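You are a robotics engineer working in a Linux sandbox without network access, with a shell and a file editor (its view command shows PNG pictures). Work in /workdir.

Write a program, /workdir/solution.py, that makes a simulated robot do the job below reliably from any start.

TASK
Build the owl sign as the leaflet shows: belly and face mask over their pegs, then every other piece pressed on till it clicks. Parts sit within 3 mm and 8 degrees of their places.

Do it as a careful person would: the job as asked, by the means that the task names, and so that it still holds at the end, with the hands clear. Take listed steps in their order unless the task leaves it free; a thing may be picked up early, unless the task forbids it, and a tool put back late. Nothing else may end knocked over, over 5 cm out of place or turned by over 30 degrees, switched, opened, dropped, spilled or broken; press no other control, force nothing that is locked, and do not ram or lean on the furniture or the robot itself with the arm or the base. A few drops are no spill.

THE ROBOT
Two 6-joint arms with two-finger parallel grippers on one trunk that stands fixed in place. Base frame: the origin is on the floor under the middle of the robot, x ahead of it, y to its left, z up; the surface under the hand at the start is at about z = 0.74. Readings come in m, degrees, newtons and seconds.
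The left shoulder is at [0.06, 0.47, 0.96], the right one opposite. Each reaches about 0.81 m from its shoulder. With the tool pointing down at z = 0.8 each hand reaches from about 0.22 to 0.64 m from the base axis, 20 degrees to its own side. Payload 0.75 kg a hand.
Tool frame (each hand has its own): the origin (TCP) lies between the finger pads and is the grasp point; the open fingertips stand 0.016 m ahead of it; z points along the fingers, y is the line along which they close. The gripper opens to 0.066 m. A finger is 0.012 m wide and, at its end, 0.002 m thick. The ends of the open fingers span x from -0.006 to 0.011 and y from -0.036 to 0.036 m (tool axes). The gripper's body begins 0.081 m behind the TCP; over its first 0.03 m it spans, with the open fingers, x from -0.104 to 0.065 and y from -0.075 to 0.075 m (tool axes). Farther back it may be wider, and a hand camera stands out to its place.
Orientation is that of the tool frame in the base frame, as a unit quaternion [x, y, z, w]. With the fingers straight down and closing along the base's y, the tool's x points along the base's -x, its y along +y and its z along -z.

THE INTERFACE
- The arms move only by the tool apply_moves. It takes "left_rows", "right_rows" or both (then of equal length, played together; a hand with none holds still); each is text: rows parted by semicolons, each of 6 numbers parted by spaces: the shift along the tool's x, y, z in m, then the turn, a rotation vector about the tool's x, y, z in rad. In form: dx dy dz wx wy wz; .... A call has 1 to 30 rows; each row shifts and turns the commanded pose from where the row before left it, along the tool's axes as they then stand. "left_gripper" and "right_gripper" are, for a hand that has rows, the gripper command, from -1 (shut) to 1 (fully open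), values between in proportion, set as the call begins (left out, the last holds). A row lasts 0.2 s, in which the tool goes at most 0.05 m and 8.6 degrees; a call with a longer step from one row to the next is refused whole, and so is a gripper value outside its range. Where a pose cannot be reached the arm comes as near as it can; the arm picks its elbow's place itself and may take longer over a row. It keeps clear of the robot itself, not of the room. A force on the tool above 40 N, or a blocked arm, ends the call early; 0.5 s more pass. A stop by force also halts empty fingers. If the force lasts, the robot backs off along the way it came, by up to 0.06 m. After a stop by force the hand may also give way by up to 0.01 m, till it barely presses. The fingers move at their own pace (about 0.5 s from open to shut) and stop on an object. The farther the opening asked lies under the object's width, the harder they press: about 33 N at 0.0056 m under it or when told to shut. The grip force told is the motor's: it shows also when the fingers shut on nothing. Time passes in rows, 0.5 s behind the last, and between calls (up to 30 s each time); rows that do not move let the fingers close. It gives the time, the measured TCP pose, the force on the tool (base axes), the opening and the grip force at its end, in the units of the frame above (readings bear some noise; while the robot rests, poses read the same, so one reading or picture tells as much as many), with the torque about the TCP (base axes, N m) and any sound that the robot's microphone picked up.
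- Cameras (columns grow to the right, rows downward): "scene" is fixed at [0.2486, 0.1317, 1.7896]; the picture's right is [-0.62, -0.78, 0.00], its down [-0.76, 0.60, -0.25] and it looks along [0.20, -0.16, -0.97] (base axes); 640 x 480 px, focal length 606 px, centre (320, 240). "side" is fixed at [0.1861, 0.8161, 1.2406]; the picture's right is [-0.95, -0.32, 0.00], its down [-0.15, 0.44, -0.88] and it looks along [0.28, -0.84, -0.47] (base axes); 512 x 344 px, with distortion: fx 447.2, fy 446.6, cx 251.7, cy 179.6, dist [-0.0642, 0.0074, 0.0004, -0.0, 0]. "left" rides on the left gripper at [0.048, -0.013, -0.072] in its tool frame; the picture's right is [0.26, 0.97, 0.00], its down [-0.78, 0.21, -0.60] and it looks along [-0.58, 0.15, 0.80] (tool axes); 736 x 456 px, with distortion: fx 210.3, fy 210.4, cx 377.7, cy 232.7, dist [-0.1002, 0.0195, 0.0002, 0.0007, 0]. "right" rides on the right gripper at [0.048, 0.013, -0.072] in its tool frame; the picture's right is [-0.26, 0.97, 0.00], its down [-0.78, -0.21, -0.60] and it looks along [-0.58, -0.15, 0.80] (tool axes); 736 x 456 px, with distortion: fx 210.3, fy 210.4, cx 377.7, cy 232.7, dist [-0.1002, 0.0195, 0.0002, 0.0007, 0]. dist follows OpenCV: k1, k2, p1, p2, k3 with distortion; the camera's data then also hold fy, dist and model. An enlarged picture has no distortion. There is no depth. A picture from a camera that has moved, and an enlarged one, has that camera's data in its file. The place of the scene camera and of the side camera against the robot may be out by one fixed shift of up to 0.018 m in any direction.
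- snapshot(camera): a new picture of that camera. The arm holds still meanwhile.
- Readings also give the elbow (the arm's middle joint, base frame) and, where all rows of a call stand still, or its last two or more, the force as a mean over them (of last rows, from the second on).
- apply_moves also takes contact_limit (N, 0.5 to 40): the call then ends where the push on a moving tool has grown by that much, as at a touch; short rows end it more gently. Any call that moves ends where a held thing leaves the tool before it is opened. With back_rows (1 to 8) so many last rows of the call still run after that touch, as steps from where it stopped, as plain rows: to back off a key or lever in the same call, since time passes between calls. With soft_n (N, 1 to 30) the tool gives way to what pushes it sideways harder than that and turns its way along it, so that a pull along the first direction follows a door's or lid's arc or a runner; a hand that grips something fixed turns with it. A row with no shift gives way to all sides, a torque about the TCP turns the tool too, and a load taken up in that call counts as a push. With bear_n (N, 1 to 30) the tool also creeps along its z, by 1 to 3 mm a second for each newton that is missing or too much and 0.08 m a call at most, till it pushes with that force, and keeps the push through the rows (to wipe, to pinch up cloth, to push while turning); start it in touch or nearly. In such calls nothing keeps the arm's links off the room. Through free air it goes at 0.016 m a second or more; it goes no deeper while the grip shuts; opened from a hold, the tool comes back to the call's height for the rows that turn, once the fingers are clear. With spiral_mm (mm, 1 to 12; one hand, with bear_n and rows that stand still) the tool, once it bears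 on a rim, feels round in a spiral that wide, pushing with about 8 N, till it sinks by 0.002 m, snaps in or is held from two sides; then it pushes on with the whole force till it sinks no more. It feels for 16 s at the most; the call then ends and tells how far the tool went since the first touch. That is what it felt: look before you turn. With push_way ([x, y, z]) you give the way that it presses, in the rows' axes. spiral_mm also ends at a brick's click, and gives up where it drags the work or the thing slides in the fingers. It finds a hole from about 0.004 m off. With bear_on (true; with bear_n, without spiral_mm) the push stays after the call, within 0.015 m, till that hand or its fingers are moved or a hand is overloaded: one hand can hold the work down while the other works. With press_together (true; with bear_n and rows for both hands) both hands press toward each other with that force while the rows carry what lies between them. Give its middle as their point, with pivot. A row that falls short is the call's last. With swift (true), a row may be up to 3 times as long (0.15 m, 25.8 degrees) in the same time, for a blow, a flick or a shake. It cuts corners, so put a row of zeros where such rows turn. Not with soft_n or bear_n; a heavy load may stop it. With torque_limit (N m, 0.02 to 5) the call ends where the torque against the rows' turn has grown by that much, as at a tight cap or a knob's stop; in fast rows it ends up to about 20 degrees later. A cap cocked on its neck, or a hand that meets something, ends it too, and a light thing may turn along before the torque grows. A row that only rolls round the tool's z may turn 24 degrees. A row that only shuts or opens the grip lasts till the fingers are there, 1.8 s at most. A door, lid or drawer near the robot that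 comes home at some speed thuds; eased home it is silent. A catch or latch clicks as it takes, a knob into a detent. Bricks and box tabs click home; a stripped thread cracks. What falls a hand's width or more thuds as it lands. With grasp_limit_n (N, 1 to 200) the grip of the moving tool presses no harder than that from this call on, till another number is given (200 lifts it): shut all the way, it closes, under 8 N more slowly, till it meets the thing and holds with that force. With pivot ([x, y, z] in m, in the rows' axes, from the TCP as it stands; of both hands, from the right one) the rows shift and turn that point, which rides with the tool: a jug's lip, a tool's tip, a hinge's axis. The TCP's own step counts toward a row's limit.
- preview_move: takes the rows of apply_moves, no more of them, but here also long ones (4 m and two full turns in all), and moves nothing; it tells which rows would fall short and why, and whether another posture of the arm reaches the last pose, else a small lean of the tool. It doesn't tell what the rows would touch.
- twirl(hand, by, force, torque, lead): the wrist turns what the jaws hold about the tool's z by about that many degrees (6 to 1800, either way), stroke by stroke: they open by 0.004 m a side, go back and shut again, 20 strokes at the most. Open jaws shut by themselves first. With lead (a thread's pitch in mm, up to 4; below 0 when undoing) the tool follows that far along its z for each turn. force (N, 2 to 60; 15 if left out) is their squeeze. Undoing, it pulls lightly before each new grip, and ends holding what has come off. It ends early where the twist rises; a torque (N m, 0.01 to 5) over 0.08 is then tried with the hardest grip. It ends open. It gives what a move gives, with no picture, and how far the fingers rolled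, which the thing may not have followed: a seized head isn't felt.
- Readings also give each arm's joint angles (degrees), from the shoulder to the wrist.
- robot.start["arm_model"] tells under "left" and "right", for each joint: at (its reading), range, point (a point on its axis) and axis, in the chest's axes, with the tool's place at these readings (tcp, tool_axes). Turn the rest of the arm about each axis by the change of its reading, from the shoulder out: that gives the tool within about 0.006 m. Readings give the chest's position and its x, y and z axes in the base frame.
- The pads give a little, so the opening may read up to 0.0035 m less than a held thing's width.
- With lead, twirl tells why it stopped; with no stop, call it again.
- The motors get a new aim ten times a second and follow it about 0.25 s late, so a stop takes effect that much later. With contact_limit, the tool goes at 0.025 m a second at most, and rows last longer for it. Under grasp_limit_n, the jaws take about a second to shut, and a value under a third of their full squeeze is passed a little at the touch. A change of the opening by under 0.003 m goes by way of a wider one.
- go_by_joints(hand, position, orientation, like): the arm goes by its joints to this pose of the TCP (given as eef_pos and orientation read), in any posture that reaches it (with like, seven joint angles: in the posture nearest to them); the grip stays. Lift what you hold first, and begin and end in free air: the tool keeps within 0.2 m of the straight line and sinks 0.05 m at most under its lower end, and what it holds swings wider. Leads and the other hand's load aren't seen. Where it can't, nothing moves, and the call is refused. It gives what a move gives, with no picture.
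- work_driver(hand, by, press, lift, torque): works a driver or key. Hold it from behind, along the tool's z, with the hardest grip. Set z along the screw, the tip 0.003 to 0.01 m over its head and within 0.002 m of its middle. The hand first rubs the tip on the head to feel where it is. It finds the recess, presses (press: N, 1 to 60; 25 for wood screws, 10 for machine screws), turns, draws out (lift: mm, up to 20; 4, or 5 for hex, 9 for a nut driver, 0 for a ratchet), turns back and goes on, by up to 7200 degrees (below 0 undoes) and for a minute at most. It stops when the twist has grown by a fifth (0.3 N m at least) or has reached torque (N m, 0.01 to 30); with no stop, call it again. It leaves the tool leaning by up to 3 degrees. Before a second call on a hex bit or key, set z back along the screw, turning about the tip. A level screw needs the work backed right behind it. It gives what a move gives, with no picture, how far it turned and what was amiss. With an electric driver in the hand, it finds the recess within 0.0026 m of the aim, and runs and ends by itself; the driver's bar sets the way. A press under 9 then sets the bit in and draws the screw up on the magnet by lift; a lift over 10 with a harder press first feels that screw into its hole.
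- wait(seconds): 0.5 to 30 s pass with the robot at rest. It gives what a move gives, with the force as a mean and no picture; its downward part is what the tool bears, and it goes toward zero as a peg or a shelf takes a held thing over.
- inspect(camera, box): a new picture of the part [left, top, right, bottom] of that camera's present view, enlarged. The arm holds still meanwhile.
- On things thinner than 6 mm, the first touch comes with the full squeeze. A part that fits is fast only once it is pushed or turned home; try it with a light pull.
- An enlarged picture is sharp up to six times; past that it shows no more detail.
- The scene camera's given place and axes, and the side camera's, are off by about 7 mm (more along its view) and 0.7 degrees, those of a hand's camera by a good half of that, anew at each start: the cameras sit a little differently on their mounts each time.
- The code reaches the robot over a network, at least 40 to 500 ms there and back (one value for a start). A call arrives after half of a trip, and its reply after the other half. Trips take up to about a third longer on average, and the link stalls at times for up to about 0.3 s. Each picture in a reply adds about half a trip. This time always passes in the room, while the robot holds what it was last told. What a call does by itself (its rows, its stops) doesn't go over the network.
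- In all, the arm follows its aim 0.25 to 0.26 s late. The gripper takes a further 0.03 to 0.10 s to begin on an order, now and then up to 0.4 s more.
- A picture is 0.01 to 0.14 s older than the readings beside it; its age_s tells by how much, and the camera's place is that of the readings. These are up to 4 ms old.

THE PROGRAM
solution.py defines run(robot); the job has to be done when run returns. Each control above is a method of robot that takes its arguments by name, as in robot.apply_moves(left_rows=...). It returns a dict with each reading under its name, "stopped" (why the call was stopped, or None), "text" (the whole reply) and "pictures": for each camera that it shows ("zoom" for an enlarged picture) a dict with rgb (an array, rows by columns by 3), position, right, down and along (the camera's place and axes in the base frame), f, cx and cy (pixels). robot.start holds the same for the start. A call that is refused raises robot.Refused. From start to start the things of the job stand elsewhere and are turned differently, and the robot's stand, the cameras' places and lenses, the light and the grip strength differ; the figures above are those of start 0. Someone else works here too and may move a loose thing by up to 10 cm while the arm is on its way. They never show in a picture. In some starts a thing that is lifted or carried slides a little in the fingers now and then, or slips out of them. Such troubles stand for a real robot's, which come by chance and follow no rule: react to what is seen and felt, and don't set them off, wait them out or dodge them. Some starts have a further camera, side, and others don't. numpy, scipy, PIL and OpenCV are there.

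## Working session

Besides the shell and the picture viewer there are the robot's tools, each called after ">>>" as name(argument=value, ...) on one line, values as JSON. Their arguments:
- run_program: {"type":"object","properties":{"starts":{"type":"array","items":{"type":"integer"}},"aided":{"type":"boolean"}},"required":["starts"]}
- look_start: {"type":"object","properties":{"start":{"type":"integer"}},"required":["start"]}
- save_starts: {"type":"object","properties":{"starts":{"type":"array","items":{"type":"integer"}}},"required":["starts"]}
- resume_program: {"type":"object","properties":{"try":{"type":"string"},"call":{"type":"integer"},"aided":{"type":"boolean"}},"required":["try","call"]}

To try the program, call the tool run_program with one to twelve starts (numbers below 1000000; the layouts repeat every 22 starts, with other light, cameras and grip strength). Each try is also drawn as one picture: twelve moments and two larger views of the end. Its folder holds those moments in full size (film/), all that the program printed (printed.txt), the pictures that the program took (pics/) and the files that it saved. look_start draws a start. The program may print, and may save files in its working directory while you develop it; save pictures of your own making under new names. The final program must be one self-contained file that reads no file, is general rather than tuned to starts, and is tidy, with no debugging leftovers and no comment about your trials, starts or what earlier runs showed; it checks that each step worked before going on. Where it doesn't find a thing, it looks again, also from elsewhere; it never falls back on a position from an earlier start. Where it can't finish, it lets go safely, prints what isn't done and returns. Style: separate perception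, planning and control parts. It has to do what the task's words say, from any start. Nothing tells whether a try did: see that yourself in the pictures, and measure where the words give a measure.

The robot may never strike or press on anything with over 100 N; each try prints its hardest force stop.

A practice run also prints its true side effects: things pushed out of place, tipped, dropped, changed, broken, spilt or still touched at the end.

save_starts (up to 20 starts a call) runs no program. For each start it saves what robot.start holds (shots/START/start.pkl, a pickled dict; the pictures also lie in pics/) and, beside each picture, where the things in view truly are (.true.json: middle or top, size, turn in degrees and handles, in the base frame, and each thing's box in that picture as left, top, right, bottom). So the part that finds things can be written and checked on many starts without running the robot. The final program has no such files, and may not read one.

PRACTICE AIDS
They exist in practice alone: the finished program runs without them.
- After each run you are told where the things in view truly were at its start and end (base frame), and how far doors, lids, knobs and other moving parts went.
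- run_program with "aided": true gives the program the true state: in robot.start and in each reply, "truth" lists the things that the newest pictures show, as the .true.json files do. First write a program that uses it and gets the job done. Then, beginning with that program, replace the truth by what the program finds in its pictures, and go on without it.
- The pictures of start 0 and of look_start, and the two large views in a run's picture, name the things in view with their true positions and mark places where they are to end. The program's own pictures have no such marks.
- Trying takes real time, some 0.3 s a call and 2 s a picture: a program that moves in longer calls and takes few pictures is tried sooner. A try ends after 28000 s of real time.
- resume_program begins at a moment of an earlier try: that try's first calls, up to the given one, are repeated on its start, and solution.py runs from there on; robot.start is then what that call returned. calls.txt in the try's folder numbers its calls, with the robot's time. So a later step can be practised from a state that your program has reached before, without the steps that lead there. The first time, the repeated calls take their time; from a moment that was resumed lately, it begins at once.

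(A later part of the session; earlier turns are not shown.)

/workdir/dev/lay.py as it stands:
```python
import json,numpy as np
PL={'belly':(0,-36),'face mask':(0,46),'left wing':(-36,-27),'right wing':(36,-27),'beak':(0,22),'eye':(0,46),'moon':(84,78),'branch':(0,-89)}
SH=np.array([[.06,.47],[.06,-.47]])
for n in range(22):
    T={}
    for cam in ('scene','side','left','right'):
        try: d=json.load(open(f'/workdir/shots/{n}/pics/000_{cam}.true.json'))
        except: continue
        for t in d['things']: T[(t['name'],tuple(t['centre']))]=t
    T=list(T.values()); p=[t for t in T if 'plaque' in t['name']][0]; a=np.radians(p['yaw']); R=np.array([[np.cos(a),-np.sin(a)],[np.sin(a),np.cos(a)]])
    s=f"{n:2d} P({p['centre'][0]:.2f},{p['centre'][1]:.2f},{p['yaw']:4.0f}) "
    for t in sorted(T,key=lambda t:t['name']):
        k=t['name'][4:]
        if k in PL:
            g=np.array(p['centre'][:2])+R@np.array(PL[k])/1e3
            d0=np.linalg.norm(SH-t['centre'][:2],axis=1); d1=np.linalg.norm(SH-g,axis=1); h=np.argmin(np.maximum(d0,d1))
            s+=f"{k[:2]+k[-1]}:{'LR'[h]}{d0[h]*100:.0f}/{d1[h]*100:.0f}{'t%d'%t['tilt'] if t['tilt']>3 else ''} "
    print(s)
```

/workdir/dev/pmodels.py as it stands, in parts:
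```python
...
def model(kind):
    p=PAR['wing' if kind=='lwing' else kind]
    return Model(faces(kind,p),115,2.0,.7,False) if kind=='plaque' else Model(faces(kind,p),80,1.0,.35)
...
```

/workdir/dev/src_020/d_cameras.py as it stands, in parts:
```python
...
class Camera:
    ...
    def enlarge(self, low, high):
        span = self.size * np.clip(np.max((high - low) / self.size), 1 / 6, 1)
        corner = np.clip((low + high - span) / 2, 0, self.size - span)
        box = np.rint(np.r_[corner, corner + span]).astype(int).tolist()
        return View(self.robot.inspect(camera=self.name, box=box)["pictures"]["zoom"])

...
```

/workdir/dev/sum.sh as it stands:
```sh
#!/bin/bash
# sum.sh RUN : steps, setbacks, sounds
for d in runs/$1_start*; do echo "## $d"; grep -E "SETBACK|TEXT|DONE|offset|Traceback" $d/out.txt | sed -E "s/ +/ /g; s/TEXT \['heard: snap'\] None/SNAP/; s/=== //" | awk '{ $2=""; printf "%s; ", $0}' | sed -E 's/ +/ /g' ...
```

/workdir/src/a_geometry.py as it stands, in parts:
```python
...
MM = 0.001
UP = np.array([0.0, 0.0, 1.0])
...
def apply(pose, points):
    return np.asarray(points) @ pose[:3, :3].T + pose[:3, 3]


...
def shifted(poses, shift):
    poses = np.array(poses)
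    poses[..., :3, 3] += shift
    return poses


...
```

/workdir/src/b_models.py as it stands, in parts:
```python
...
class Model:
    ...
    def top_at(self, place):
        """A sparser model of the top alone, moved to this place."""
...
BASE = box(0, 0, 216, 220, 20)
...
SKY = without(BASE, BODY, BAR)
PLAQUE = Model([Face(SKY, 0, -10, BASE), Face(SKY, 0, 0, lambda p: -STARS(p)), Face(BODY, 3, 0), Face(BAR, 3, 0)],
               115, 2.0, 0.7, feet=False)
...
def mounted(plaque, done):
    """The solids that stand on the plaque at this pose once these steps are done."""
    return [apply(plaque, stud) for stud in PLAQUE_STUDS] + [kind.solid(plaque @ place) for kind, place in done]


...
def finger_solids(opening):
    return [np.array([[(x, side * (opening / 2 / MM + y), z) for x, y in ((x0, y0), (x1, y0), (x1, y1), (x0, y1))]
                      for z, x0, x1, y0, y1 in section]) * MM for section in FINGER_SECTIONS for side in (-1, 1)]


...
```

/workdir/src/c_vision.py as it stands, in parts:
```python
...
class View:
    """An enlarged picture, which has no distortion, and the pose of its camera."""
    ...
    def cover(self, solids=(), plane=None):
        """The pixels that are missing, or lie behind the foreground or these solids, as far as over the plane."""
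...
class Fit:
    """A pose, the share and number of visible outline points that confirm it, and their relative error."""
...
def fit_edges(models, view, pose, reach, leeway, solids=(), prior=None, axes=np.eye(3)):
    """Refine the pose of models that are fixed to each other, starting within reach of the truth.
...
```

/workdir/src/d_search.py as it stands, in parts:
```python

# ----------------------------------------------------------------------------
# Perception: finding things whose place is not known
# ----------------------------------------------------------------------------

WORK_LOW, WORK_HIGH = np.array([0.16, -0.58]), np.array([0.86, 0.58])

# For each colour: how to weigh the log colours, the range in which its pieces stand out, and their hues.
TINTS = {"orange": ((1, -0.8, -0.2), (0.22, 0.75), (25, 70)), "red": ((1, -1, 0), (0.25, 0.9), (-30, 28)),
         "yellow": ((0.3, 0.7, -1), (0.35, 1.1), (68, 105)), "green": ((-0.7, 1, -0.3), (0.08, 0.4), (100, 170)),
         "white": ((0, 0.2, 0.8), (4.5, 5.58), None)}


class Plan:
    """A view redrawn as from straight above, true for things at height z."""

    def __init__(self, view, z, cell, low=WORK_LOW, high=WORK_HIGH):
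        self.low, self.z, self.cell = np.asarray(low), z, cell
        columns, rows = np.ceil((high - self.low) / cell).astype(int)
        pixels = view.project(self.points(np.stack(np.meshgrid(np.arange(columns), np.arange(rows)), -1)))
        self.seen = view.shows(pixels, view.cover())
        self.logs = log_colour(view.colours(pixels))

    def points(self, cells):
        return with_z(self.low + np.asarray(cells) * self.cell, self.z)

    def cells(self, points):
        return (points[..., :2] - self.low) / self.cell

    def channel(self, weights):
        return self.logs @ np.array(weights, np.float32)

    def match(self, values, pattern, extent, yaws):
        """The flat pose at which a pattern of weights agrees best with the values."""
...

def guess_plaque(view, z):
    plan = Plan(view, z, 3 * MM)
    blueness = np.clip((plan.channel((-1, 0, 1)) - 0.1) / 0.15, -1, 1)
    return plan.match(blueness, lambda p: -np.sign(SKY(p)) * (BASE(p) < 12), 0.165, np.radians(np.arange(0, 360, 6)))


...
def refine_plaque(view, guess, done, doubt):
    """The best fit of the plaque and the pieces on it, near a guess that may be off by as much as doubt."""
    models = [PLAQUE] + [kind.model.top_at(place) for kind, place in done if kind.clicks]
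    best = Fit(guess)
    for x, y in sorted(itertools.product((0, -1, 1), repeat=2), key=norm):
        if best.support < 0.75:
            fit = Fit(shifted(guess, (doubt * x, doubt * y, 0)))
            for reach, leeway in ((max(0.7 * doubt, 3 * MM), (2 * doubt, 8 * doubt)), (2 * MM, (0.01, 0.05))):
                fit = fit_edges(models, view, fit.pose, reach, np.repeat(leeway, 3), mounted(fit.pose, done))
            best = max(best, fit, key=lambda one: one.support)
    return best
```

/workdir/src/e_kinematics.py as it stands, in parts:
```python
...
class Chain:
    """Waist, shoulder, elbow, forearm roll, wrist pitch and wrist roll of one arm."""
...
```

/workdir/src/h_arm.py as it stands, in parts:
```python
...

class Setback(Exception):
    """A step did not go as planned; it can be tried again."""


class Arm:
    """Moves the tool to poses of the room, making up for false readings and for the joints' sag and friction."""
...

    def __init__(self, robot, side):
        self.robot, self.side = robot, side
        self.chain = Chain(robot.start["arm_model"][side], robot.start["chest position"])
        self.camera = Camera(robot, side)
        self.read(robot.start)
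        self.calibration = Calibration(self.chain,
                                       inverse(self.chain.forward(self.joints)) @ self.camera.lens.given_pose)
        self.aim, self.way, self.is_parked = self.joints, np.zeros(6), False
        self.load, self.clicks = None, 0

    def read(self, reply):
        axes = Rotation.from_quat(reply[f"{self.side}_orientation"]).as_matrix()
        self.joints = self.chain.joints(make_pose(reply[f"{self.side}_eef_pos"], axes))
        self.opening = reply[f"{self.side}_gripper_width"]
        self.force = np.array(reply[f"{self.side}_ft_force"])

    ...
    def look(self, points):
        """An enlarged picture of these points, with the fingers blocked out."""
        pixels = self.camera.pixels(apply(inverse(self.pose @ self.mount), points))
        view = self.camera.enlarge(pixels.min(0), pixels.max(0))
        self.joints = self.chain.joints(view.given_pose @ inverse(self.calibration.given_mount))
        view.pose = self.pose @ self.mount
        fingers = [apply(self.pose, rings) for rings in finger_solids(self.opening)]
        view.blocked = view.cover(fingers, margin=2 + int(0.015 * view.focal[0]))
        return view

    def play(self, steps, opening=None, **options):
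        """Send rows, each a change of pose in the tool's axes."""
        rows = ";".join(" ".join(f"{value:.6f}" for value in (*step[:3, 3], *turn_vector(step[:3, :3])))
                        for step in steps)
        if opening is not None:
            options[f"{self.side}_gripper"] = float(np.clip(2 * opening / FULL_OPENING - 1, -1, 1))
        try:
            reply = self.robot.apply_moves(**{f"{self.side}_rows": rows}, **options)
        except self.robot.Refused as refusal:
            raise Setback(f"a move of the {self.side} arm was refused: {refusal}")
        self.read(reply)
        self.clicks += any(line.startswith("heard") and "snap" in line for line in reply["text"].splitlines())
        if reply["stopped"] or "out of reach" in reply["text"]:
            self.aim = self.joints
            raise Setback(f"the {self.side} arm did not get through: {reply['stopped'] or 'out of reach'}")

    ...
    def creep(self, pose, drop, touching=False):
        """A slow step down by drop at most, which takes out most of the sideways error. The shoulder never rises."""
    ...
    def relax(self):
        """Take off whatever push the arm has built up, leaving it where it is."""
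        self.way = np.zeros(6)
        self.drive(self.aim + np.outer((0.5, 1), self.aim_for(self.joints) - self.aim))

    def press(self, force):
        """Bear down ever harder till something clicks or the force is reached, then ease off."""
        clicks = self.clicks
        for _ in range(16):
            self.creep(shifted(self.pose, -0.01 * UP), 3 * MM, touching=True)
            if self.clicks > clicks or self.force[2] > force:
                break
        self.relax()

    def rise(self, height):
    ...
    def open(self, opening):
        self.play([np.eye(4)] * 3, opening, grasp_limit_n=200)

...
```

View /workdir/start0/pics/000_scene.png

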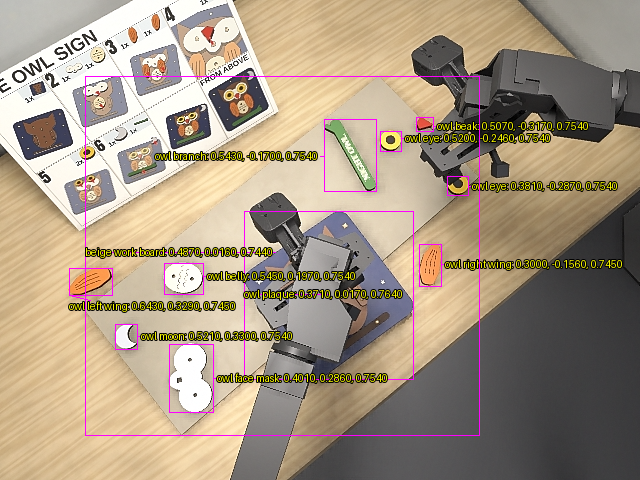

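```bash
cd /workdir && ls runs | tail -12 && dev/sum.sh 021 2500 && grep -n -B8 -A4 "pop" runs/021_start8/out.txt | cut -c1-170 | head -60
```

```text
016_start11
016_start7
017_start7
018_start11
018_start7
019_start11
020_start4
020_start8
021_start13
021_start2
021_start7
021_start8
## runs/021_start13
77 plaque see_plaque<offset<seat sup 0.94 n 616 e 0.20 moved [ 0.5 -0.1 0. 0. -0. -0.1] 0.1s; 78 piece belly see_piece<offset<seat merit 1.27 moved [ 0.6 -0.8 -4.2 2. -1.2 -1.2] at [498.6 46.3 772.2] tilt 2.5 0.1s; 78 offset belly [0.7 1.8] [ 0.2 -0. 0.4 -2.1 1.1 -1. ]; 78 DONE belly; 118 plaque see_plaque<offset<seat sup 0.66 n 416 e 0.22 moved [ 0.1 0.2 -0.1 -0. -0.1 0. ] 1.2s; 119 piece face mask see_piece<offset<seat merit 0.96 moved [ 0.9 0.1 -4.8 -0.2 -0.3 -0. ] at [501.3 -36.2 773.2] tilt 0.1 0.1s; 119 offset face mask [0.7 0.5] [-0.4 0.5 0.4 0.1 -0.1 -0.1]; 119 DONE face mask; 152 SNAP; 156 DONE left wing; 185 SNAP; 189 DONE right wing; 240 SNAP; 244 DONE beak; 278 SNAP; 282 DONE eye; 314 SNAP; 318 DONE eye; 377 SNAP; 381 DONE moon; 440 SNAP; 444 DONE branch; 

## runs/021_start2
72 plaque see_plaque<offset<seat sup 0.98 n 593 e 0.24 moved [-0. -0.8 -0.1 -0. -0. 0.2] 0.1s; 73 piece belly see_piece<offset<seat merit 1.26 moved [ 0.2 -0.6 -3.6 -1. -0.5 0. ] at [434.2 11.4 771.8] tilt 1.1 0.1s; 73 offset belly [0.7 0.6] [-0.5 0.3 0.1 0.6 -0.8 -0.2]; 73 DONE belly; 129 plaque see_plaque<offset<seat sup 0.70 n 465 e 0.23 moved [-0.1 -0.2 0.1 -0. 0. -0. ] 1.3s; 130 piece face mask see_piece<offset<seat merit 0.95 moved [ 0.1 0.1 -3.6 -0.1 0.7 0.2] at [516.6 11. 773.3] tilt 0.9 0.1s; 130 offset face mask [0.9 0.9] [-0.7 0.3 0.4 -0.6 0. 0.2]; 130 DONE face mask; 162 SNAP; 166 DONE left wing; 220 SNAP; 224 DONE right wing; 270 SNAP; 272 TEXT ['heard: pop'] None; 274 DONE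 beak; 305 SNAP; 309 DONE eye; 341 SNAP; 344 SNAP; 345 DONE eye; 405 SNAP; 409 DONE moon; 470 SETBACK branch the plaque is not where it was; 503 SETBACK branch the plaque is not where it was; 543 SNAP; 547 DONE branch; 

## runs/021_start7
101 plaque see_plaque<offset<seat sup 0.97 n 626 e 0.20 moved [ 0.2 -0. 0.2 -0. -0. 0. ] 0.1s; 102 piece belly see_piece<offset<seat merit 1.18 moved [ 0. -0.9 -4.7 -0.5 0.9 0.3] at [525. -39.2 772. ] tilt 0.8 0.1s; 102 offset belly [0.4 0.4] [ 0.2 -0.3 -0. -0.3 0.8 0.3]; 102 DONE belly; 139 plaque see_plaque<offset<seat sup 0.81 n 497 e 0.14 moved [ 0.1 0.5 0.1 -0. -0. 0. ] 0.2s; 140 piece face mask see_piece<offset<seat merit 0.92 moved [ 0.7 0.5 -4.3 -0.8 -0.2 0.1] at [530.7 42.8 771.9] tilt 0.4 0.2s; 140 offset face mask [0.3 0.2] [-0.2 0.2 -0.1 -0.4 0.1 0. ]; 140 DONE face mask; 170 SNAP; 174 DONE left wing; 208 SNAP; 209 TEXT ['heard: pop'] None; 212 DONE right wing; 262 plaque see_plaque<offset<seat sup 0.96 n 323 e 0.23 moved [-0.1 0.5 -0.2 -0. -0.1 -0. ] 0.1s; 263 piece beak see_piece<offset<seat merit 0.00 moved [-0. -0. 0.1 -3.1 2.5 0. ] at [541. 27.3 778.3] tilt 0.0 0.1s; 264 piece beak see_piece<offset<seat merit 0.00 moved [ 0.3 -0.2 0.8 -21.6 -37.7 0. ] at [533.1 7.6 793. ] tilt 0.0 0.1s; 264 SETBACK beak the beak is not where it was; 272 offset beak [11.7 10.2] [ 8.8 -2.8 2.1 15.4 31.9 3.1]; 275 SETBACK beak no grasp of the beak is within reach; 283 offset beak [11.7 10.1] [ 8.8 -2.8 2.1 14.8 32. 2.5]; 289 SETBACK beak no grasp of the beak is within reach; 298 offset beak [11.6 10.2] [ 8.8 -2.8 2.1 15.3 31.9 3.1]; 310 SETBACK beak the beak sits oddly in the hand; 326 offset beak [14.5 8.5] [ 9.2 -5.9 1.3 16.8 25.6 -11.1]; 329 SETBACK beak no grasp of the beak is within reach; 338 offset beak [14.5 8.4] [ 9.2 -5.9 1.3 16.8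 25.6 -11.1]; 341 SETBACK beak no grasp of the beak is within reach; 

## runs/021_start8
72 plaque see_plaque<offset<seat sup 0.97 n 621 e 0.19 moved [-0. 0.3 -0.1 -0. -0. -0. ] 0.1s; 73 piece belly see_piece<offset<seat merit 1.26 moved [-0.2 0.6 -4.7 0.3 -1.1 0.5] at [456.9 41.1 772.4] tilt 1.1 0.1s; 73 offset belly [0.7 1. ] [-0.4 -0.2 0.3 1.2 0.4 0.5]; 73 DONE belly; 125 plaque see_plaque<offset<seat sup 0.93 n 461 e 0.21 moved [-0.4 0.3 -0.2 0. -0. 0. ] 0.1s; 126 piece face mask see_piece<offset<seat merit 0.89 moved [-0.1 0.5 -5.2 -0.5 0.3 -0.2] at [538.8 41. 772.4] tilt 0.4 0.1s; 126 offset face mask [0.3 0.4] [-0.3 -0.1 0.1 -0.4 -0.1 -0.1]; 126 DONE face mask; 154 SNAP; 158 DONE left wing; 188 SNAP; 192 DONE right wing; 243 SNAP; 244 TEXT ['heard: pop'] None; 247 DONE beak; 277 SNAP; 281 DONE eye; 312 SNAP; 316 DONE eye; 370 SNAP; 371 TEXT ['heard: pop'] None; 372 SNAP; 374 DONE moon; 399 SETBACK branch the plaque is not where it was; 433 SETBACK branch the plaque is not where it was; 468 SETBACK branch the plaque is not where it was; 471 TEXT ['stopped in row 30 (right hand): the held thing left the tool; the commanded pose is now the measured one'] stopped in row 30 (right hand): the held thing left the tool; the commanded pose is now the measured one; 507 SNAP; 511 DONE branch; 

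254- 238  434.4  cr l lower<put_on err [-0.6  1.1  3.7  0.3  0.3  0.3] F [-2.9  3.9  1.1] w 20.2
255- 239  435.4  cr l lower<put_on err [ 0.6 -0.2  2.   0.1  0.   0.1] F [-3.3  3.3  1. ] w 20.2
256- 240  436.4  cr l lower<put_on err [ 1.5 -1.3  2.1 -0.1 -0.2 -0. ] F [-0.6 -0.6  2.1] w 20.2
257- 241  437.4  cr l lower<put_on err [-0.2 -0.4 -2.  -0.2  0.1 -0.2] F [ 1.6 -0.5 -0.2] w 20.2
258- 241  437.4 lower put_on left -2.0
259- 242  438.6  cr l press<put_on err [514.2  45.2 791.3] F [ 0.8 -0.4  1.4] w 20.2
260- 243  439.8   TEXT ['heard: snap'] None
261- 243  439.8  cr l press<put_on err [514.6  45.2 789.9] F [-6.2  6.4  4.8] w 20.2
262: 244  440.8   TEXT ['heard: pop'] None
263- 244  440.8  relax l moved [ 1.  -0.8  2.5  0.   0.1 -0. ] F [-5.7  4.  -0.8]
264- 245  441.8  relax l moved [-0.  -0.1  0.1 -0.   0.  -0. ] F [-5.4  5.4  0.4]
265- 246  443.6  open l moved [0. 0. 0. 0. 0. 0.] F [-1.7  2.  -0.7] w 25.0
266- 247  446.2  mv l rise<let_go<put_on p [515.4  45.7 829.9] err [-0.2  1.4 -7.5  0.4 -0.1  0.1] F [ 0.6 -0.9 -1.2] w 25.0
--
393- 365  663.7  cr r lower<put_on err [ 0.1 -0.1  6.5 -0.  -0.   0. ] F [-0.1  0.1  0.5] w 38.4
394- 366  664.7  cr r lower<put_on err [ 0.1 -1.5  2.1 -0.3  0.1  0.2] F [-1.6 -1.2  1.8] w 38.4
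395- 367  665.7  cr r lower<put_on err [ 0.4 -1.3  1.1 -0.3 -0.1 -0. ] F [-0.8 -1.4  1.5] w 38.4
396- 368  666.9  cr r lower<put_on err [ 0.6 -1.3 -0.8 -0.2  0.1 -0.1] F [-1.6 -1.4  1.5] w 38.4
397- 368  666.9 lower put_on left -0.8
398- 369  668.1  cr r press<put_on err [569.6 -51.4 776. ] F [-4.3 -3.3  3.8] w 38.4
399- 370  669.3   TEXT ['heard: snap'] None
400- 370  669.3  cr r press<put_on err [569.7 -51.3 775.1] F [-7.1 -5.7  6.2] w 38.4
401: 371  670.3   TEXT ['heard: pop'] None
402- 371  670.3  relax r moved [-0.2 -0.4 -0.  -0.1  0.2  0. ] F [0.7 0.  1.5]
403- 372  671.3   TEXT ['heard: snap'] None
404- 372  671.3  relax r moved [ 0.2  0.2 -0.1 -0.1 -0.3 -0.1] F [1.8 0.  3.7]
405- 373  673.1  open r moved [-0.2  0.5  0.2  0.1  0.1  0. ] F [-0.5 -1.1  0.7] w 43.8
```

```bash
cd /workdir && grep -rhoE "heard[^]]*" runs/*/out.txt runs/*/printed.txt runs/*/calls.txt 2>/dev/null | sort | uniq -c | sort -rn | head -20; grep -rhE "TEXT" runs/*/out.txt | sed -E 's/^ *[0-9]+ +[0-9.]+ +//; s/[0-9.]+/N/g' | sort | uniq -c | sort -rn | cut -c1-260 | head; sed -n 1,12p runs/021_start8/calls.txt | cut -c1-250; python3 dev/lay.py 2>/dev/null | head -40
```

```text
     26 heard: snap'
      4 heard: pop'
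     26 TEXT ['heard: snap'] None
     15 TEXT ["left hand out of reach, approached as far as the arm can: row N (row N: the arm would meet the robot's body; short by N m and N degrees)"] None
      4 TEXT ['heard: pop'] None
      1 TEXT ['stopped in row N (right hand): the held thing left the tool; the commanded pose is now the measured one'] stopped in row N (right hand): the held thing left the tool; the commanded pose is now the measured one
      1 TEXT ['stopped in row N (left hand): the held thing left the tool; the commanded pose is now the measured one'] stopped in row N (left hand): the held thing left the tool; the commanded pose is now the measured one
      1 TEXT ['left hand out of reach, approached as far as the arm can: row N (row N: joint N at its end (N is at the shoulder); short by N m and N degrees)'] None
1 3.2 s apply_moves
2 6.4 s apply_moves
3 6.5 s inspect
4 6.7 s inspect
5 6.8 s inspect
6 7.0 s inspect
7 16.2 s apply_moves
8 22.9 s apply_moves
9 23.8 s apply_moves
10 23.9 s inspect
11 28.5 s apply_moves
12 28.6 s inspect
 0 P(0.37,0.02, -93) bek:R47/59 bey:L56/53 brh:R57/54 eye:R37/60 eye:R51/60 fak:L39/58 leg:L60/50 mon:L48/66 rig:R40/53 
 1 P(0.48,-0.08, -91) bek:R64/59 bey:L68/67t11 brh:R28/51t6 eye:R41/60 eye:R51/60 fak:L53/72 leg:L46/65 mon:R66/58 rig:R37/53t17 
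 2 P(0.49,0.03, -90) bek:R42/67 bey:L37/59 brh:R61/60t9 eye:R32/69 eye:R52/69 fak:L60/65 leg:L48/57 mon:R72/65t17 rig:R51/61 
 3 P(0.53,-0.02, -89) bek:R51/66 bey:L41/66t20 brh:R61/58t9 eye:R40/68 eye:R35/68t28 fak:L47/71 leg:L41/64t15 mon:L68/79 rig:R38/60t8 
 4 P(0.49,-0.04,  -2) bek:R46/63 bey:L57/69 brh:R33/55t23 eye:R54/65 eye:R52/65 fak:L37/63 leg:L39/66t11 mon:L61/68 rig:R62/62t10 
 5 P(0.48,0.08, -89) bek:L60/59t90 bey:L29/55 brh:R56/64 eye:L71/60 eye:R51/72 fak:L65/60 leg:L53/53 mon:L43/69 rig:R39/64t9 
 6 P(0.46,-0.07, -91) bek:R60/58 bey:L50/65 brh:R42/51t39 eye:R45/60 eye:R62/60t27 fak:L57/70 leg:L44/63t12 mon:L71/79 rig:R49/52 
 7 P(0.52,0.01,  -5) bek:R39/68 bey:R56/64 brh:R46/60 eye:R57/70 eye:R34/70 fak:L58/62 leg:L46/64 mon:L48/68 rig:R43/67 
 8 P(0.49,0.03, -90) bek:L70/63 bey:L40/59t17 brh:R55/60 eye:R34/69 eye:R49/69 fak:L58/65t9 leg:L47/57 mon:L49/73 rig:R40/61 
 9 P(0.43,-0.11,  62) bek:R60/51 bey:R69/53 brh:R58/55t7 eye:R36/51 eye:R66/51t25 fak:L44/65 leg:L72/73t11 mon:L44/58 rig:R40/56t12 
10 P(0.37,0.07,   6) bek:R32/64 bey:L54/53 brh:R51/56 eye:R46/66 eye:R42/66 fak:L56/46 leg:L68/51 mon:L69/49 rig:R69/63 
11 P(0.50,0.03, -89) bek:R42/68 bey:L53/59 brh:R54/61 eye:R50/70 eye:R33/70 fak:L61/65 leg:L58/57t14 mon:L46/73 rig:R44/62 
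12 P(0.49,-0.03, -90) bek:R53/63 bey:L47/63t11 brh:R39/56 eye:R71/65 eye:R54/65 fak:L66/69t8 leg:L54/61 mon:R73/62 rig:R58/57 
13 P(0.52,0.02,-179) bek:L63/65 bey:L41/61t11 brh:R59/74 eye:R54/64 eye:R56/64 fak:L57/67 leg:L47/64t11 mon:L58/64t29 rig:R47/67 
14 P(0.49,0.03, -90) bek:R40/67 bey:L44/59 brh:R55/60 eye:R69/69 eye:R37/69 fak:L55/65 leg:L40/57 mon:L67/73t20 rig:R50/61 
15 P(0.46,-0.09, -92) bek:R66/57 bey:L49/67 brh:R48/49 eye:R67/58 eye:R35/58 fak:L69/72 leg:L49/65 mon:L53/81 rig:R48/51 
16 P(0.49,0.03, -90) bek:R59/67 bey:L48/59 brh:R54/60 eye:L60/65 eye:R36/69 fak:L40/65t7 leg:L39/57 mon:L69/73 rig:R55/61 
17 P(0.42,-0.01, 170) bek:R32/56t38 bey:L72/57 brh:R50/66 eye:R49/54 eye:R61/54 fak:L64/63 leg:L41/61 mon:L45/60 rig:R29/59 
18 P(0.54,0.03, -90) bek:R59/70 bey:L39/63 brh:R72/63 eye:R54/72 eye:R33/72 fak:L61/69 leg:L58/61 mon:L58/77 rig:R37/64 
19 P(0.54,-0.03, -90) bek:R42/67t40 bey:L42/66 brh:R56/59 eye:R69/69 eye:R43/69 fak:L68/72t10 leg:L48/64 mon:L56/80 rig:R39/61 
20 P(0.41,0.04,  -2) bek:R49/64 bey:L33/58 brh:R36/54 eye:R67/66 eye:R43/66t19 fak:L62/52t11 leg:L46/55t10 mon:L50/56 rig:R44/62 
21 P(0.48,0.03, -90) bek:R41/67t36 bey:L37/58 brh:R61/60 eye:R58/68 eye:R47/68 fak:L55/64 leg:L58/56 mon:R66/65 rig:R34/61t27 
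```

```bash
cd /workdir && python3 dev/t13.py
```

```text
0 bel:l3(-5) fac:l0(-5) lef:l4(-5) rig:r0(-10) bea:r0(-10) eye:r0(-20) eye:r0(-10) moo:l4(-25) bra:r0(5)  3.4s
1 bel:l14R(45,16) fac:l4R(-0) lef:l3(-30) rig:r1(-5) bea:r4R(-25) eye:r0(-20) eye:r0(-10) moo:r2(-25) bra:r0(-5)  3.5s
2 bel:l1(-15) fac:l5R(5) lef:l0(-10) rig:r4R(10) bea:r1(-30) eye:r3(-40) eye:r1(-35) moo:l7R(0) bra:r4R(-20)  4.3s
3 bel:l5(-25) fac:l8R(-0) lef:l1(-30) rig:r0(-20) bea:r5R(-10) eye:r2(-40) eye:r1(-30) moo:l11R(-35,71) bra:r4R(-25)  3.9s
4 bel:l6(-40) fac:l0(-15) lef:l4R(-10) rig:r1(-35) bea:l1(-25) eye:r1(-20) eye:r1(-30) moo:l6R(-20) bra:r2(-10)  2.5s
5 bel:l7(5) fac:l5R(-25) lef:l0R(-0) rig:r4R(-5) bea:l4R(-10) eye:r4R(-15) eye:r2(-40) moo:l5(-30) bra:r1(-20)  3.5s
6 bel:l6R(10) fac:l7R(-0) lef:r6R(-30) rig:r0R(-0) bea:r0(-15) eye:r0(-20) eye:r2(-40) moo:l12R(40,95) bra:r3(-5)  2.7s
7 bel:l6R(10) fac:l0(-15) lef:l2(-30) rig:r7(-30) bea:r2(-30) eye:r2(-35) eye:r4(-40) moo:l3(-35) bra:r0(-10)  3.1s
8 bel:l1R(-15) fac:l6R(-25) lef:l0(-10) rig:r3(-15) bea:l8R(40) eye:r3(-40) eye:r1(-35) moo:l6R(-10) bra:r1(-5)  2.6s
9 bel:l5R(-0) fac:l1(-25) lef:l15R(50,0) rig:r0(-0) bea:r0(-15) eye:r0R(-0) eye:r8R(50) moo:l0(10) bra:r0(10)  3.0s
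10 bel:l3(15) fac:l0(-0) lef:l6R(-35) rig:r12(-30,156) bea:r1(-30) eye:r1(-30) eye:r1(-35) moo:l7(-35) bra:r0(5)  3.6s
11 bel:l3(-25) fac:l5R(-15) lef:l1(-25) rig:r1(-25) bea:r2(-35) eye:r5R(-0) eye:r1(-35) moo:l6R(-10) bra:r1(-10)  2.9s
12 bel:l3(-25) **face m NONE pickinf place0** lef:l1(-20) rig:r2(-0) bea:r1(-20) eye:r7(40) eye:r1(-20) moo:l5R(-10) bra:r1(-0)  2.6s
13 bel:l2(-25) fac:l2(-30) lef:l2(-35) rig:r3(-30) bea:r5(-30) eye:r1(-30) eye:r0(-20) moo:l3(-30) bra:r5R(10)  2.4s
14 bel:l1(-15) fac:l2(-25) lef:l0(-10) rig:r1(-15) bea:r5(-35) eye:r7(40) eye:r1(-35) moo:l13R(50,173) bra:r2(-5)  3.0s
15 bel:l6R(10) fac:l16R(45,115) lef:l3(-35) rig:r0R(-0) bea:r5R(35) eye:r2(-30) eye:r0(-5) moo:l5R(10) bra:r0R(-0)  4.2s
16 bel:l1(-15) fac:l1(-30) lef:l0(-10) rig:r4R(10) bea:r5R(-15) eye:l1(-25) eye:r1(-35) moo:l10R(35,63) bra:r0(-10)  3.4s
17 bel:l14R(45,8) fac:l5(-30) lef:l1(-20) rig:r2(-0) bea:r5R(-40) eye:r0(5) eye:r0(-15) moo:l1(-10) bra:r6R(-0)  3.6s
18 bel:l2(-25) fac:l5(-30) lef:r4R(-0) rig:r5R(-0) bea:r5R(-10) eye:r5R(-0) eye:r3(-40) moo:l8R(10) **branch NONE pickinf place0**  4.9s
19 bel:l4(-35) **face m NONE pickinf place1** lef:l2(-35) rig:r2(-30) bea:r1(-35) eye:r6(40) eye:r1(-35) moo:l6R(5) bra:r0(-10)  2.7s
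20 bel:l6(-0) fac:l4(-25) lef:l0(5) rig:r1(-20) bea:r2(20) eye:r1(-35) eye:r1(-30) moo:l0(-10) bra:r0R(-0)  2.0s
21 bel:l1(-10) fac:l1(-25) lef:l0(-10) rig:r2(-20) bea:r5R(-20) eye:r3(-40) eye:r1(-35) moo:l5R(10) bra:r6R(-5)  2.6s
```

```bash
cd /workdir && grep -n -A12 "^def find_plaque" solution.py; grep -n -A14 "^def refine_plaque" solution.py; sed -n 1,60p runs/021_start7/out.txt | cut -c1-200
```

```text
645:def find_plaque(view, z):
646-    plan = Plan(view, z, 3 * MM)
647-    blueness = np.clip((plan.channel((-1, 0, 1)) - 0.1) / 0.15, -1, 1)
648-    guess = plan.match(blueness, lambda p: -np.sign(SKY(p)) * (BASE(p) < 12), 0.165, np.radians(np.arange(0, 360, 6)))
649-    return fit_edges(PLAQUE, [view], guess, 6 * MM, [0.02, 0.02, 0.03, 0.03, 0.03, 0.1])
650-
651-
652-def find_board(view, z):
653-    plan = Plan(view, z, 2.5 * MM)
654-    greyness = plan.channel((-1, 0, 1))
655-    greyness = np.clip(greyness - cv2.blur(np.minimum(greyness, -0.1), (25, 25)), -0.06, 0.06)
656-    return plan.match(greyness, rim(BOARD, 12), 0.38, np.radians(np.arange(-90, 90, 3)))
657-
798:def refine_plaque(view, guess, solids, doubt):
799-    """The best fit of the plaque near a guess that may be off by as much as doubt."""
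800-    best = Fit(guess)
801-    for x, y in sorted(itertools.product((0, -1, 1), repeat=2), key=norm):
802-        if best.support < 0.75:
803-            start = shifted(guess, (doubt * x, doubt * y, 0))
804-            move = start @ inverse(guess)
805-            fit = fit_edges(PLAQUE, [view], start, max(0.7 * doubt, 3 * MM), np.repeat([2 * doubt, 8 * doubt], 3),
806-                            [apply(move, rings) for rings in solids])
807-            move = fit.pose @ inverse(guess)
808-            fit = fit_edges(PLAQUE, [view], fit.pose, 2 * MM, np.repeat([0.01, 0.05], 3),
809-                            [apply(move, rings) for rings in solids])
810-            best = max(best, fit, key=lambda one: one.support)
811-    return best
812-
   1    3.3  mv l park<overview<persist p [ 247.7  528.9 1018.3] err [-2.3 -1.1 -1.7 -0.9 -0.8  0.2] F [-0.5  0.7 -1.1] w 66.0
   2    6.2  mv r park<overview<persist p [ 248.7 -529.4 1021.2] err [-1.3  0.6  1.2  0.3 -1.1  0. ] F [ 1.9 -0.9  1.2] w 66.0
   8   20.2  mv l travel<calibrate<persist p [503.1  32.  852.4] err [-4.  -0.  -9.9  0.7  1.1 -0.5] F [-2.1  1.7  0.4] w 66.0
   9   20.2 plaque see_plaque<calibrate<persist sup 0.99 n 686 e 0.14 moved [-11.6  11.    8.8  -4.2   2.4  -0. ] 0.7s
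   9   20.2 learn 1.3 [-0.5  0.1  0.   5.3  0.8 -1.7] [  2.8 -26.6  -4.3   0.9   0.4   0.4] [ 0.1 -0.  -0. ]
  11   29.4  mv l travel<calibrate<persist p [484.1  28.8 867.8] err [ 1.8  1.4 -1.1  0.2 -0.3  0.2] F [ 4.1 -5.4 -0.2] w 66.0
  12   29.4 plaque see_plaque<calibrate<persist sup 0.99 n 712 e 0.19 moved [ 3.5 -2.1  1.1 -0.4 -0.  -0.1] 0.2s
  12   29.4 learn 1.4 [-0.4  0.1  0.   5.5  0.9 -1.8] [  0.9 -26.1  -5.1   2.7  -0.4   0.5] [-0.1  0.1 -0. ]
  13   33.6  mv l travel<calibrate<persist p [489.8  35.3 856.2] err [-0.3  1.2 -0.4 -0.   0.3 -0. ] F [ 3.6 -2.6 -1.7] w 66.0
  14   33.6 plaque see_plaque<calibrate<persist sup 0.98 n 687 e 0.16 moved [-0.2  0.9 -0.7  0.1 -0.2  0.1] 0.2s
  14   33.6 learn 1.4 [-0.8  0.4 -0.1  5.6  0.8 -2.2] [  2.8 -22.6  -0.7   2.6  -0.5   2.8] [-0.   0.1 -0. ]
  15   39.0  mv l travel<calibrate<persist p [528.   48.6 858.2] err [ 0.5 -1.   1.6 -0.   0.   0.2] F [-2.2  1.9  0.5] w 66.0
  16   39.0 plaque see_plaque<calibrate<persist sup 0.97 n 636 e 0.18 moved [ 0.   0.8 -0.9 -0.1 -0.  -0. ] 0.2s
  16   39.0 learn 1.4 [-0.7  0.1  0.2  5.5  0.8 -2.1] [  2.9 -23.7  -0.5   2.3  -0.4   3.7] [-0.   0.1 -0. ]
  18   49.3  mv l travel<calibrate<persist p [491.7  17.9 859.3] err [-0.5  0.8 -3.   0.1 -0.1 -0.1] F [ 3.8 -4.2 -0.6] w 66.0
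  19   49.3 plaque see_plaque<calibrate<persist sup 0.99 n 718 e 0.14 moved [0.3 0.2 0.3 0.  0.1 0. ] 0.1s
  19   49.3 learn 1.4 [-0.8  0.1  0.2  5.5  0.8 -2.1] [  2.9 -23.6  -1.    2.2  -0.3   3.5] [-0.   0.2 -0. ]
  22   65.1  mv l park<overview<calibrate p [ 249.1  529.1 1022.3] err [-0.9 -0.9  2.3 -1.  -1.1 -0.1] F [2.3 0.4 0.6] w 66.0
  26   65.1 plaque overview<calibrate<persist sup 0.94 n 844 e 0.21 moved [-0.   0.   0.1 -0.  -0.   0. ] 0.2s
  29   82.5  mv r travel<calibrate<persist p [490.9 -25.6 852.6] err [-1.3 -1.9 -9.7 -0.4  1.2  0.1] F [-2.4 -1.9  0. ] w 66.0
  30   82.5 plaque see_plaque<calibrate<persist sup 0.94 n 639 e 0.21 moved [-3.7 21.   3.  -0.5 -3.   1.3] 0.5s
  30   82.5 learn 0.8 [-0.8  0.   0.1  2.7  1.5 -0.2] [ 10.2 -15.5   1.    0.1   0.7  -0. ] [ 0. -0. -0.]
  31   88.6  mv r travel<calibrate<persist p [419.4 -26.8 853.3] err [ 1.3 -0.1 -0.4  0.  -0.2 -0.1] F [-1.  -2.8  0.8] w 66.0
  32   88.6 plaque see_plaque<calibrate<persist sup 0.93 n 660 e 0.26 moved [ 0.4 -2.  -0.1 -0.3  0.5 -0.1] 0.2s
  32   88.6 learn 1.0 [-0.   0.2 -0.   2.4  1.4  0.7] [ 17.2 -19.6   1.2  -2.    1.5  -1.2] [ 0. -0. -0.]
  34   97.2  mv r travel<calibrate<persist p [501.1 -27.7 860.7] err [-1.5  0.4 -3.6 -0.3  0.4 -0.2] F [ 3.2  4.9 -0.7] w 66.0
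  35   97.2 plaque see_plaque<calibrate<persist sup 0.98 n 685 e 0.23 moved [-0.3 -0.8 -0.6 -0.   0.4  0. ] 0.1s
  35   97.2 learn 1.1 [-0.4  0.  -0.   2.4  1.5  0.3] [ 13.2 -16.7   1.3  -1.9   2.    0.8] [ 0.1 -0.2 -0. ]
  37  105.8  mv r travel<calibrate<persist p [ 498.  -106.2  854.1] err [ 0.6 -0.1  0.4  0.4 -0.2  0. ] F [-1.6 -0.8  0.3] w 66.0
  38  105.8 plaque see_plaque<calibrate<persist sup 0.98 n 529 e 0.18 moved [-0.4 -0.  -0.3 -0.2  0.   0. ] 0.1s
  38  105.8 learn 1.3 [-0.5 -0.  -0.   2.4  1.5  0.2] [ 12.9 -16.3   0.5  -2.    2.    0.4] [ 0.1 -0.1 -0. ]
  39  111.5  mv r travel<calibrate<persist p [506.6 -37.7 862. ] err [-0.6  1.  -0.3 -0.2 -0.1  0.2] F [ 3.   3.4 -0.9] w 66.0
  40  111.5 plaque see_plaque<calibrate<persist sup 0.97 n 665 e 0.20 moved [-0.1  0.2 -0.1  0.  -0.1  0. ] 0.1s
  40  111.5 learn 1.5 [-0.5 -0.1  0.   2.4  1.5  0.2] [ 13.  -16.1   0.5  -1.9   2.1   0.3] [ 0.1 -0.2 -0. ]
  42  122.1  mv r park<overview<calibrate p [ 248.  -528.8 1023.4] err [-2.   1.2  3.4  0.9 -1.2 -0.4] F [ 1.3 -0.2  0.3] w 66.0
  46  122.1 plaque overview<calibrate<persist sup 0.94 n 842 e 0.21 moved [-0.   0.   0.1 -0.  -0.   0. ] 0.2s
  46  122.1 === STEP belly
  50  122.1 plaque overview<survey<locate sup 0.94 n 845 e 0.21 moved [-0.   0.   0.1 -0.  -0.   0. ] 0.1s
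  50  122.1 survey plaque [527.5  -3.3 759. ] -4.5 right wing [ 289.5 -121.1  750.1] t0; belly [305.4  25.4 750.3] t1; left wing [444.8 203.6 760.2] t4; moon [527.2 304.  759.7] t2; eye [ 561.2 -202.5
  50  122.1 pick belly cost 6.7 left q [-57.  43.  84. -11.  52. -81.] tip [-0.   0.4 -7.6] lean -4 w 52.0 0.4s
  52  139.5  mv l travel<size_up<fetch p [305.2  32.  796.6] err [-3.5  4.7 -6.9  0.7  0.9 -0.2] F [-1.1  3.5  0.1] w 66.0
  53  139.5 piece belly see_piece<size_up<fetch merit 1.25 moved [-0.3 -2.2  0.4 -0.5  0.6  0.1] at [305.1  23.2 750.7] tilt 0.3 0.1s
  53  139.5 pick belly cost 6.7 left q [-57.  43.  84. -12.  53. -81.] tip [-0.   0.4 -7.6] lean -5 w 52.0 0.5s
  54  142.4  mv l approach<take<fetch p [308.2  25.1 776. ] err [-0.4 -0.1  0.2  0.   0.3  0.3] F [-1.2  1.2  1.3] w 62.0
  55  143.8  cr l approach<take err [ 1.2 -1.6  3.8 -0.4 -0.1  0.3] F [0.1 1.8 1.8] w 62.0
  56  145.0  cr l approach<take err [ 1.5 -0.8  2.4 -0.1 -0.2  0.1] F [-0.8  0.9  0. ] w 62.0
  57  146.2  cr l approach<take err [ 0.7 -0.1  0.4  0.1 -0.2 -0.2] F [-0.8  1.4  1. ] w 62.0
  58  147.7  cr l lower<take err [-0.3 -0.3  1.1  0.3 -0.  -0.2] F [-0.7  1.5  0.6] w 62.0
  59  148.9  cr l lower<take err [-0.4 -0.1 -0.2  0.3 -0.  -0.2] F [-0.7 -0.1  1.1] w 62.0
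  59  148.9 lower take left -0.2
  60  150.3  cr l lower<take err [-1.5  0.1  0.6  0.4  0.3 -0.1] F [0.  0.8 0.9] w 62.0
  60  150.3 lower take left 0.6
  62  154.5  close l moved [ 0.7  0.2 -0.7 -0.1 -0.   0. ] F [-2.   2.1  2.4] w 51.2
  63  156.9  mv l rise<take<fetch p [306.7  27.9 784.4] err [-1.2  2.4 -4.3  0.9  0.5 -0. ] F [ 0.3 -1.  -2.3] w 51.2
  64  156.9 load belly sup 0.90 n 165 e 0.15 moved [ 0.2  1.2 -0.1  0.4  0.1 -0.2] tilt 1.2 tip [-0.3  1.7 -7.6] 0.0s
  65  161.8  mv l travel<lay_down<fetch p [302.7  17.6 781.8] err [ 0.4 -0.8  3.7 -0.4 -0.3  0.1] F [-2.1  3.  -0.5] w 51.2
  66  163.8  mv l lay_down<fetch<mount p [302.8  17.  767.2] err [ 0.5 -1.4  2.1 -0.6 -0.3 -0. ] F [-0.6  1.8  0.8] w 51.2
  67  165.2  cr l lower<lay_down err [-0.1  0.   3.5 -0.   0.1 -0.4] F [-1.3  2.7 -0.2] w 51.2
  68  166.6  cr l lower<lay_down err [-0.3 -0.4  0.5 -0.   0.1 -0.2] F [-1.3  1.6  1.8] w 51.2
  68  166.6 lower lay_down left 0.5
```

```bash
cd /workdir && python3 - <<'EOF'
import re
def sub(path, old, new, count=1):
    s=open(path).read()
    assert old in s, (path, old[:60])
    open(path,'w').write(s.replace(old,new,count))

# link
sub('src/d_cameras.py','''# ----------------------------------------------------------------------------
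# Perception: taking pictures
# ----------------------------------------------------------------------------

class Camera:
    """Takes enlarged pictures of chosen parts of a camera's view."""

    def __init__(self, robot, name):
        self.robot, self.name = robot, name
        picture = robot.start["pictures"][name]
''','''# ----------------------------------------------------------------------------
# Perception: taking pictures and listening
# ----------------------------------------------------------------------------

class Setback(Exception):
    """A step did not go as planned; it can be tried again."""


class Link:
    """Passes calls on to the robot, and counts the pieces heard to snap on, less those heard to pop off."""

    def __init__(self, robot):
        self.robot, self.start, self.clicks = robot, robot.start, 0

    def call(self, name, **arguments):
        try:
            reply = getattr(self.robot, name)(**arguments)
        except self.robot.Refused as refusal:
            raise Setback(f"{name} was refused: {refusal}")
        heard = " ".join(line for line in reply["text"].splitlines() if line.startswith("heard"))
        self.clicks += heard.count("snap") - heard.count("pop")
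        return reply


class Camera:
    """Takes enlarged pictures of chosen parts of a camera's view."""

    def __init__(self, link, name):
        self.link, self.name = link, name
        picture = link.start["pictures"][name]
''')
sub('src/d_cameras.py','''View(self.robot.inspect(camera=self.name, box=box)["pictures"]["zoom"])''','''View(self.link.call("inspect", camera=self.name, box=box)["pictures"]["zoom"])''')

sub('src/d_search.py','''def guess_plaque(view, z):
    plan = Plan(view, z, 3 * MM)
    blueness = np.clip((plan.channel((-1, 0, 1)) - 0.1) / 0.15, -1, 1)
    return plan.match(blueness, lambda p: -np.sign(SKY(p)) * (BASE(p) < 12), 0.165, np.radians(np.arange(0, 360, 6)))
''','''def plaque_models(done):
    return [PLAQUE] + [kind.model.top_at(place) for kind, place in done if kind.clicks]


def find_plaque(view, z, done):
    plan = Plan(view, z, 3 * MM)
    blueness = np.clip((plan.channel((-1, 0, 1)) - 0.1) / 0.15, -1, 1)
    guess = plan.match(blueness, lambda p: -np.sign(SKY(p)) * (BASE(p) < 12), 0.165, np.radians(np.arange(0, 360, 6)))
    return fit_edges(plaque_models(done), view, guess, 6 * MM, [0.02, 0.02, 0.03, 0.03, 0.03, 0.1], mounted(guess, done))
''')
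sub('src/d_search.py','''    models = [PLAQUE] + [kind.model.top_at(place) for kind, place in done if kind.clicks]
    best = Fit(guess)
''','''    models, best = plaque_models(done), Fit(guess)
''')

sub('src/h_arm.py','''class Setback(Exception):
    """A step did not go as planned; it can be tried again."""


''','')
sub('src/h_arm.py','''    def __init__(self, robot, side):
        self.robot, self.side = robot, side
        self.chain = Chain(robot.start["arm_model"][side], robot.start["chest position"])
        self.camera = Camera(robot, side)
        self.read(robot.start)
''','''    def __init__(self, link, side):
        self.link, self.side = link, side
        self.chain = Chain(link.start["arm_model"][side], link.start["chest position"])
        self.camera = Camera(link, side)
        self.read(link.start)
''')
sub('src/h_arm.py','''        self.load, self.clicks = None, 0
''','''        self.load = None
''')
sub('src/h_arm.py','''        """An enlarged picture of these points, with the fingers blocked out."""''','''        """An enlarged picture of these points, with the fingers as its foreground."""''')
sub('src/h_arm.py','''        fingers = [apply(self.pose, rings) for rings in finger_solids(self.opening)]
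        view.blocked = view.cover(fingers, margin=2 + int(0.015 * view.focal[0]))
''','''        view.foreground = [apply(self.pose, rings) for rings in finger_solids(self.opening)]
''')
sub('src/h_arm.py','''        try:
            reply = self.robot.apply_moves(**{f"{self.side}_rows": rows}, **options)
        except self.robot.Refused as refusal:
            raise Setback(f"a move of the {self.side} arm was refused: {refusal}")
        self.read(reply)
        self.clicks += any(line.startswith("heard") and "snap" in line for line in reply["text"].splitlines())
''','''        reply = self.link.call("apply_moves", **{f"{self.side}_rows": rows}, **options)
        self.read(reply)
''')
sub('src/h_arm.py','''        """Bear down ever harder till something clicks or the force is reached, then ease off."""
        clicks = self.clicks
        for _ in range(16):
            self.creep(shifted(self.pose, -0.01 * UP), 3 * MM, touching=True)
            if self.clicks > clicks or self.force[2] > force:
                break
        self.relax()
''','''        """Bear down ever harder till the count of clicks is up to this one or the force is reached."""
        for _ in range(16):
            if self.link.clicks >= clicks or self.force[2] > force:
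                break
            self.creep(shifted(self.pose, -0.01 * UP), 3 * MM, touching=True)
''')
sub('src/h_arm.py','def press(self, force):','def press(self, force, clicks):')
EOF
```

```text
(no output)
```

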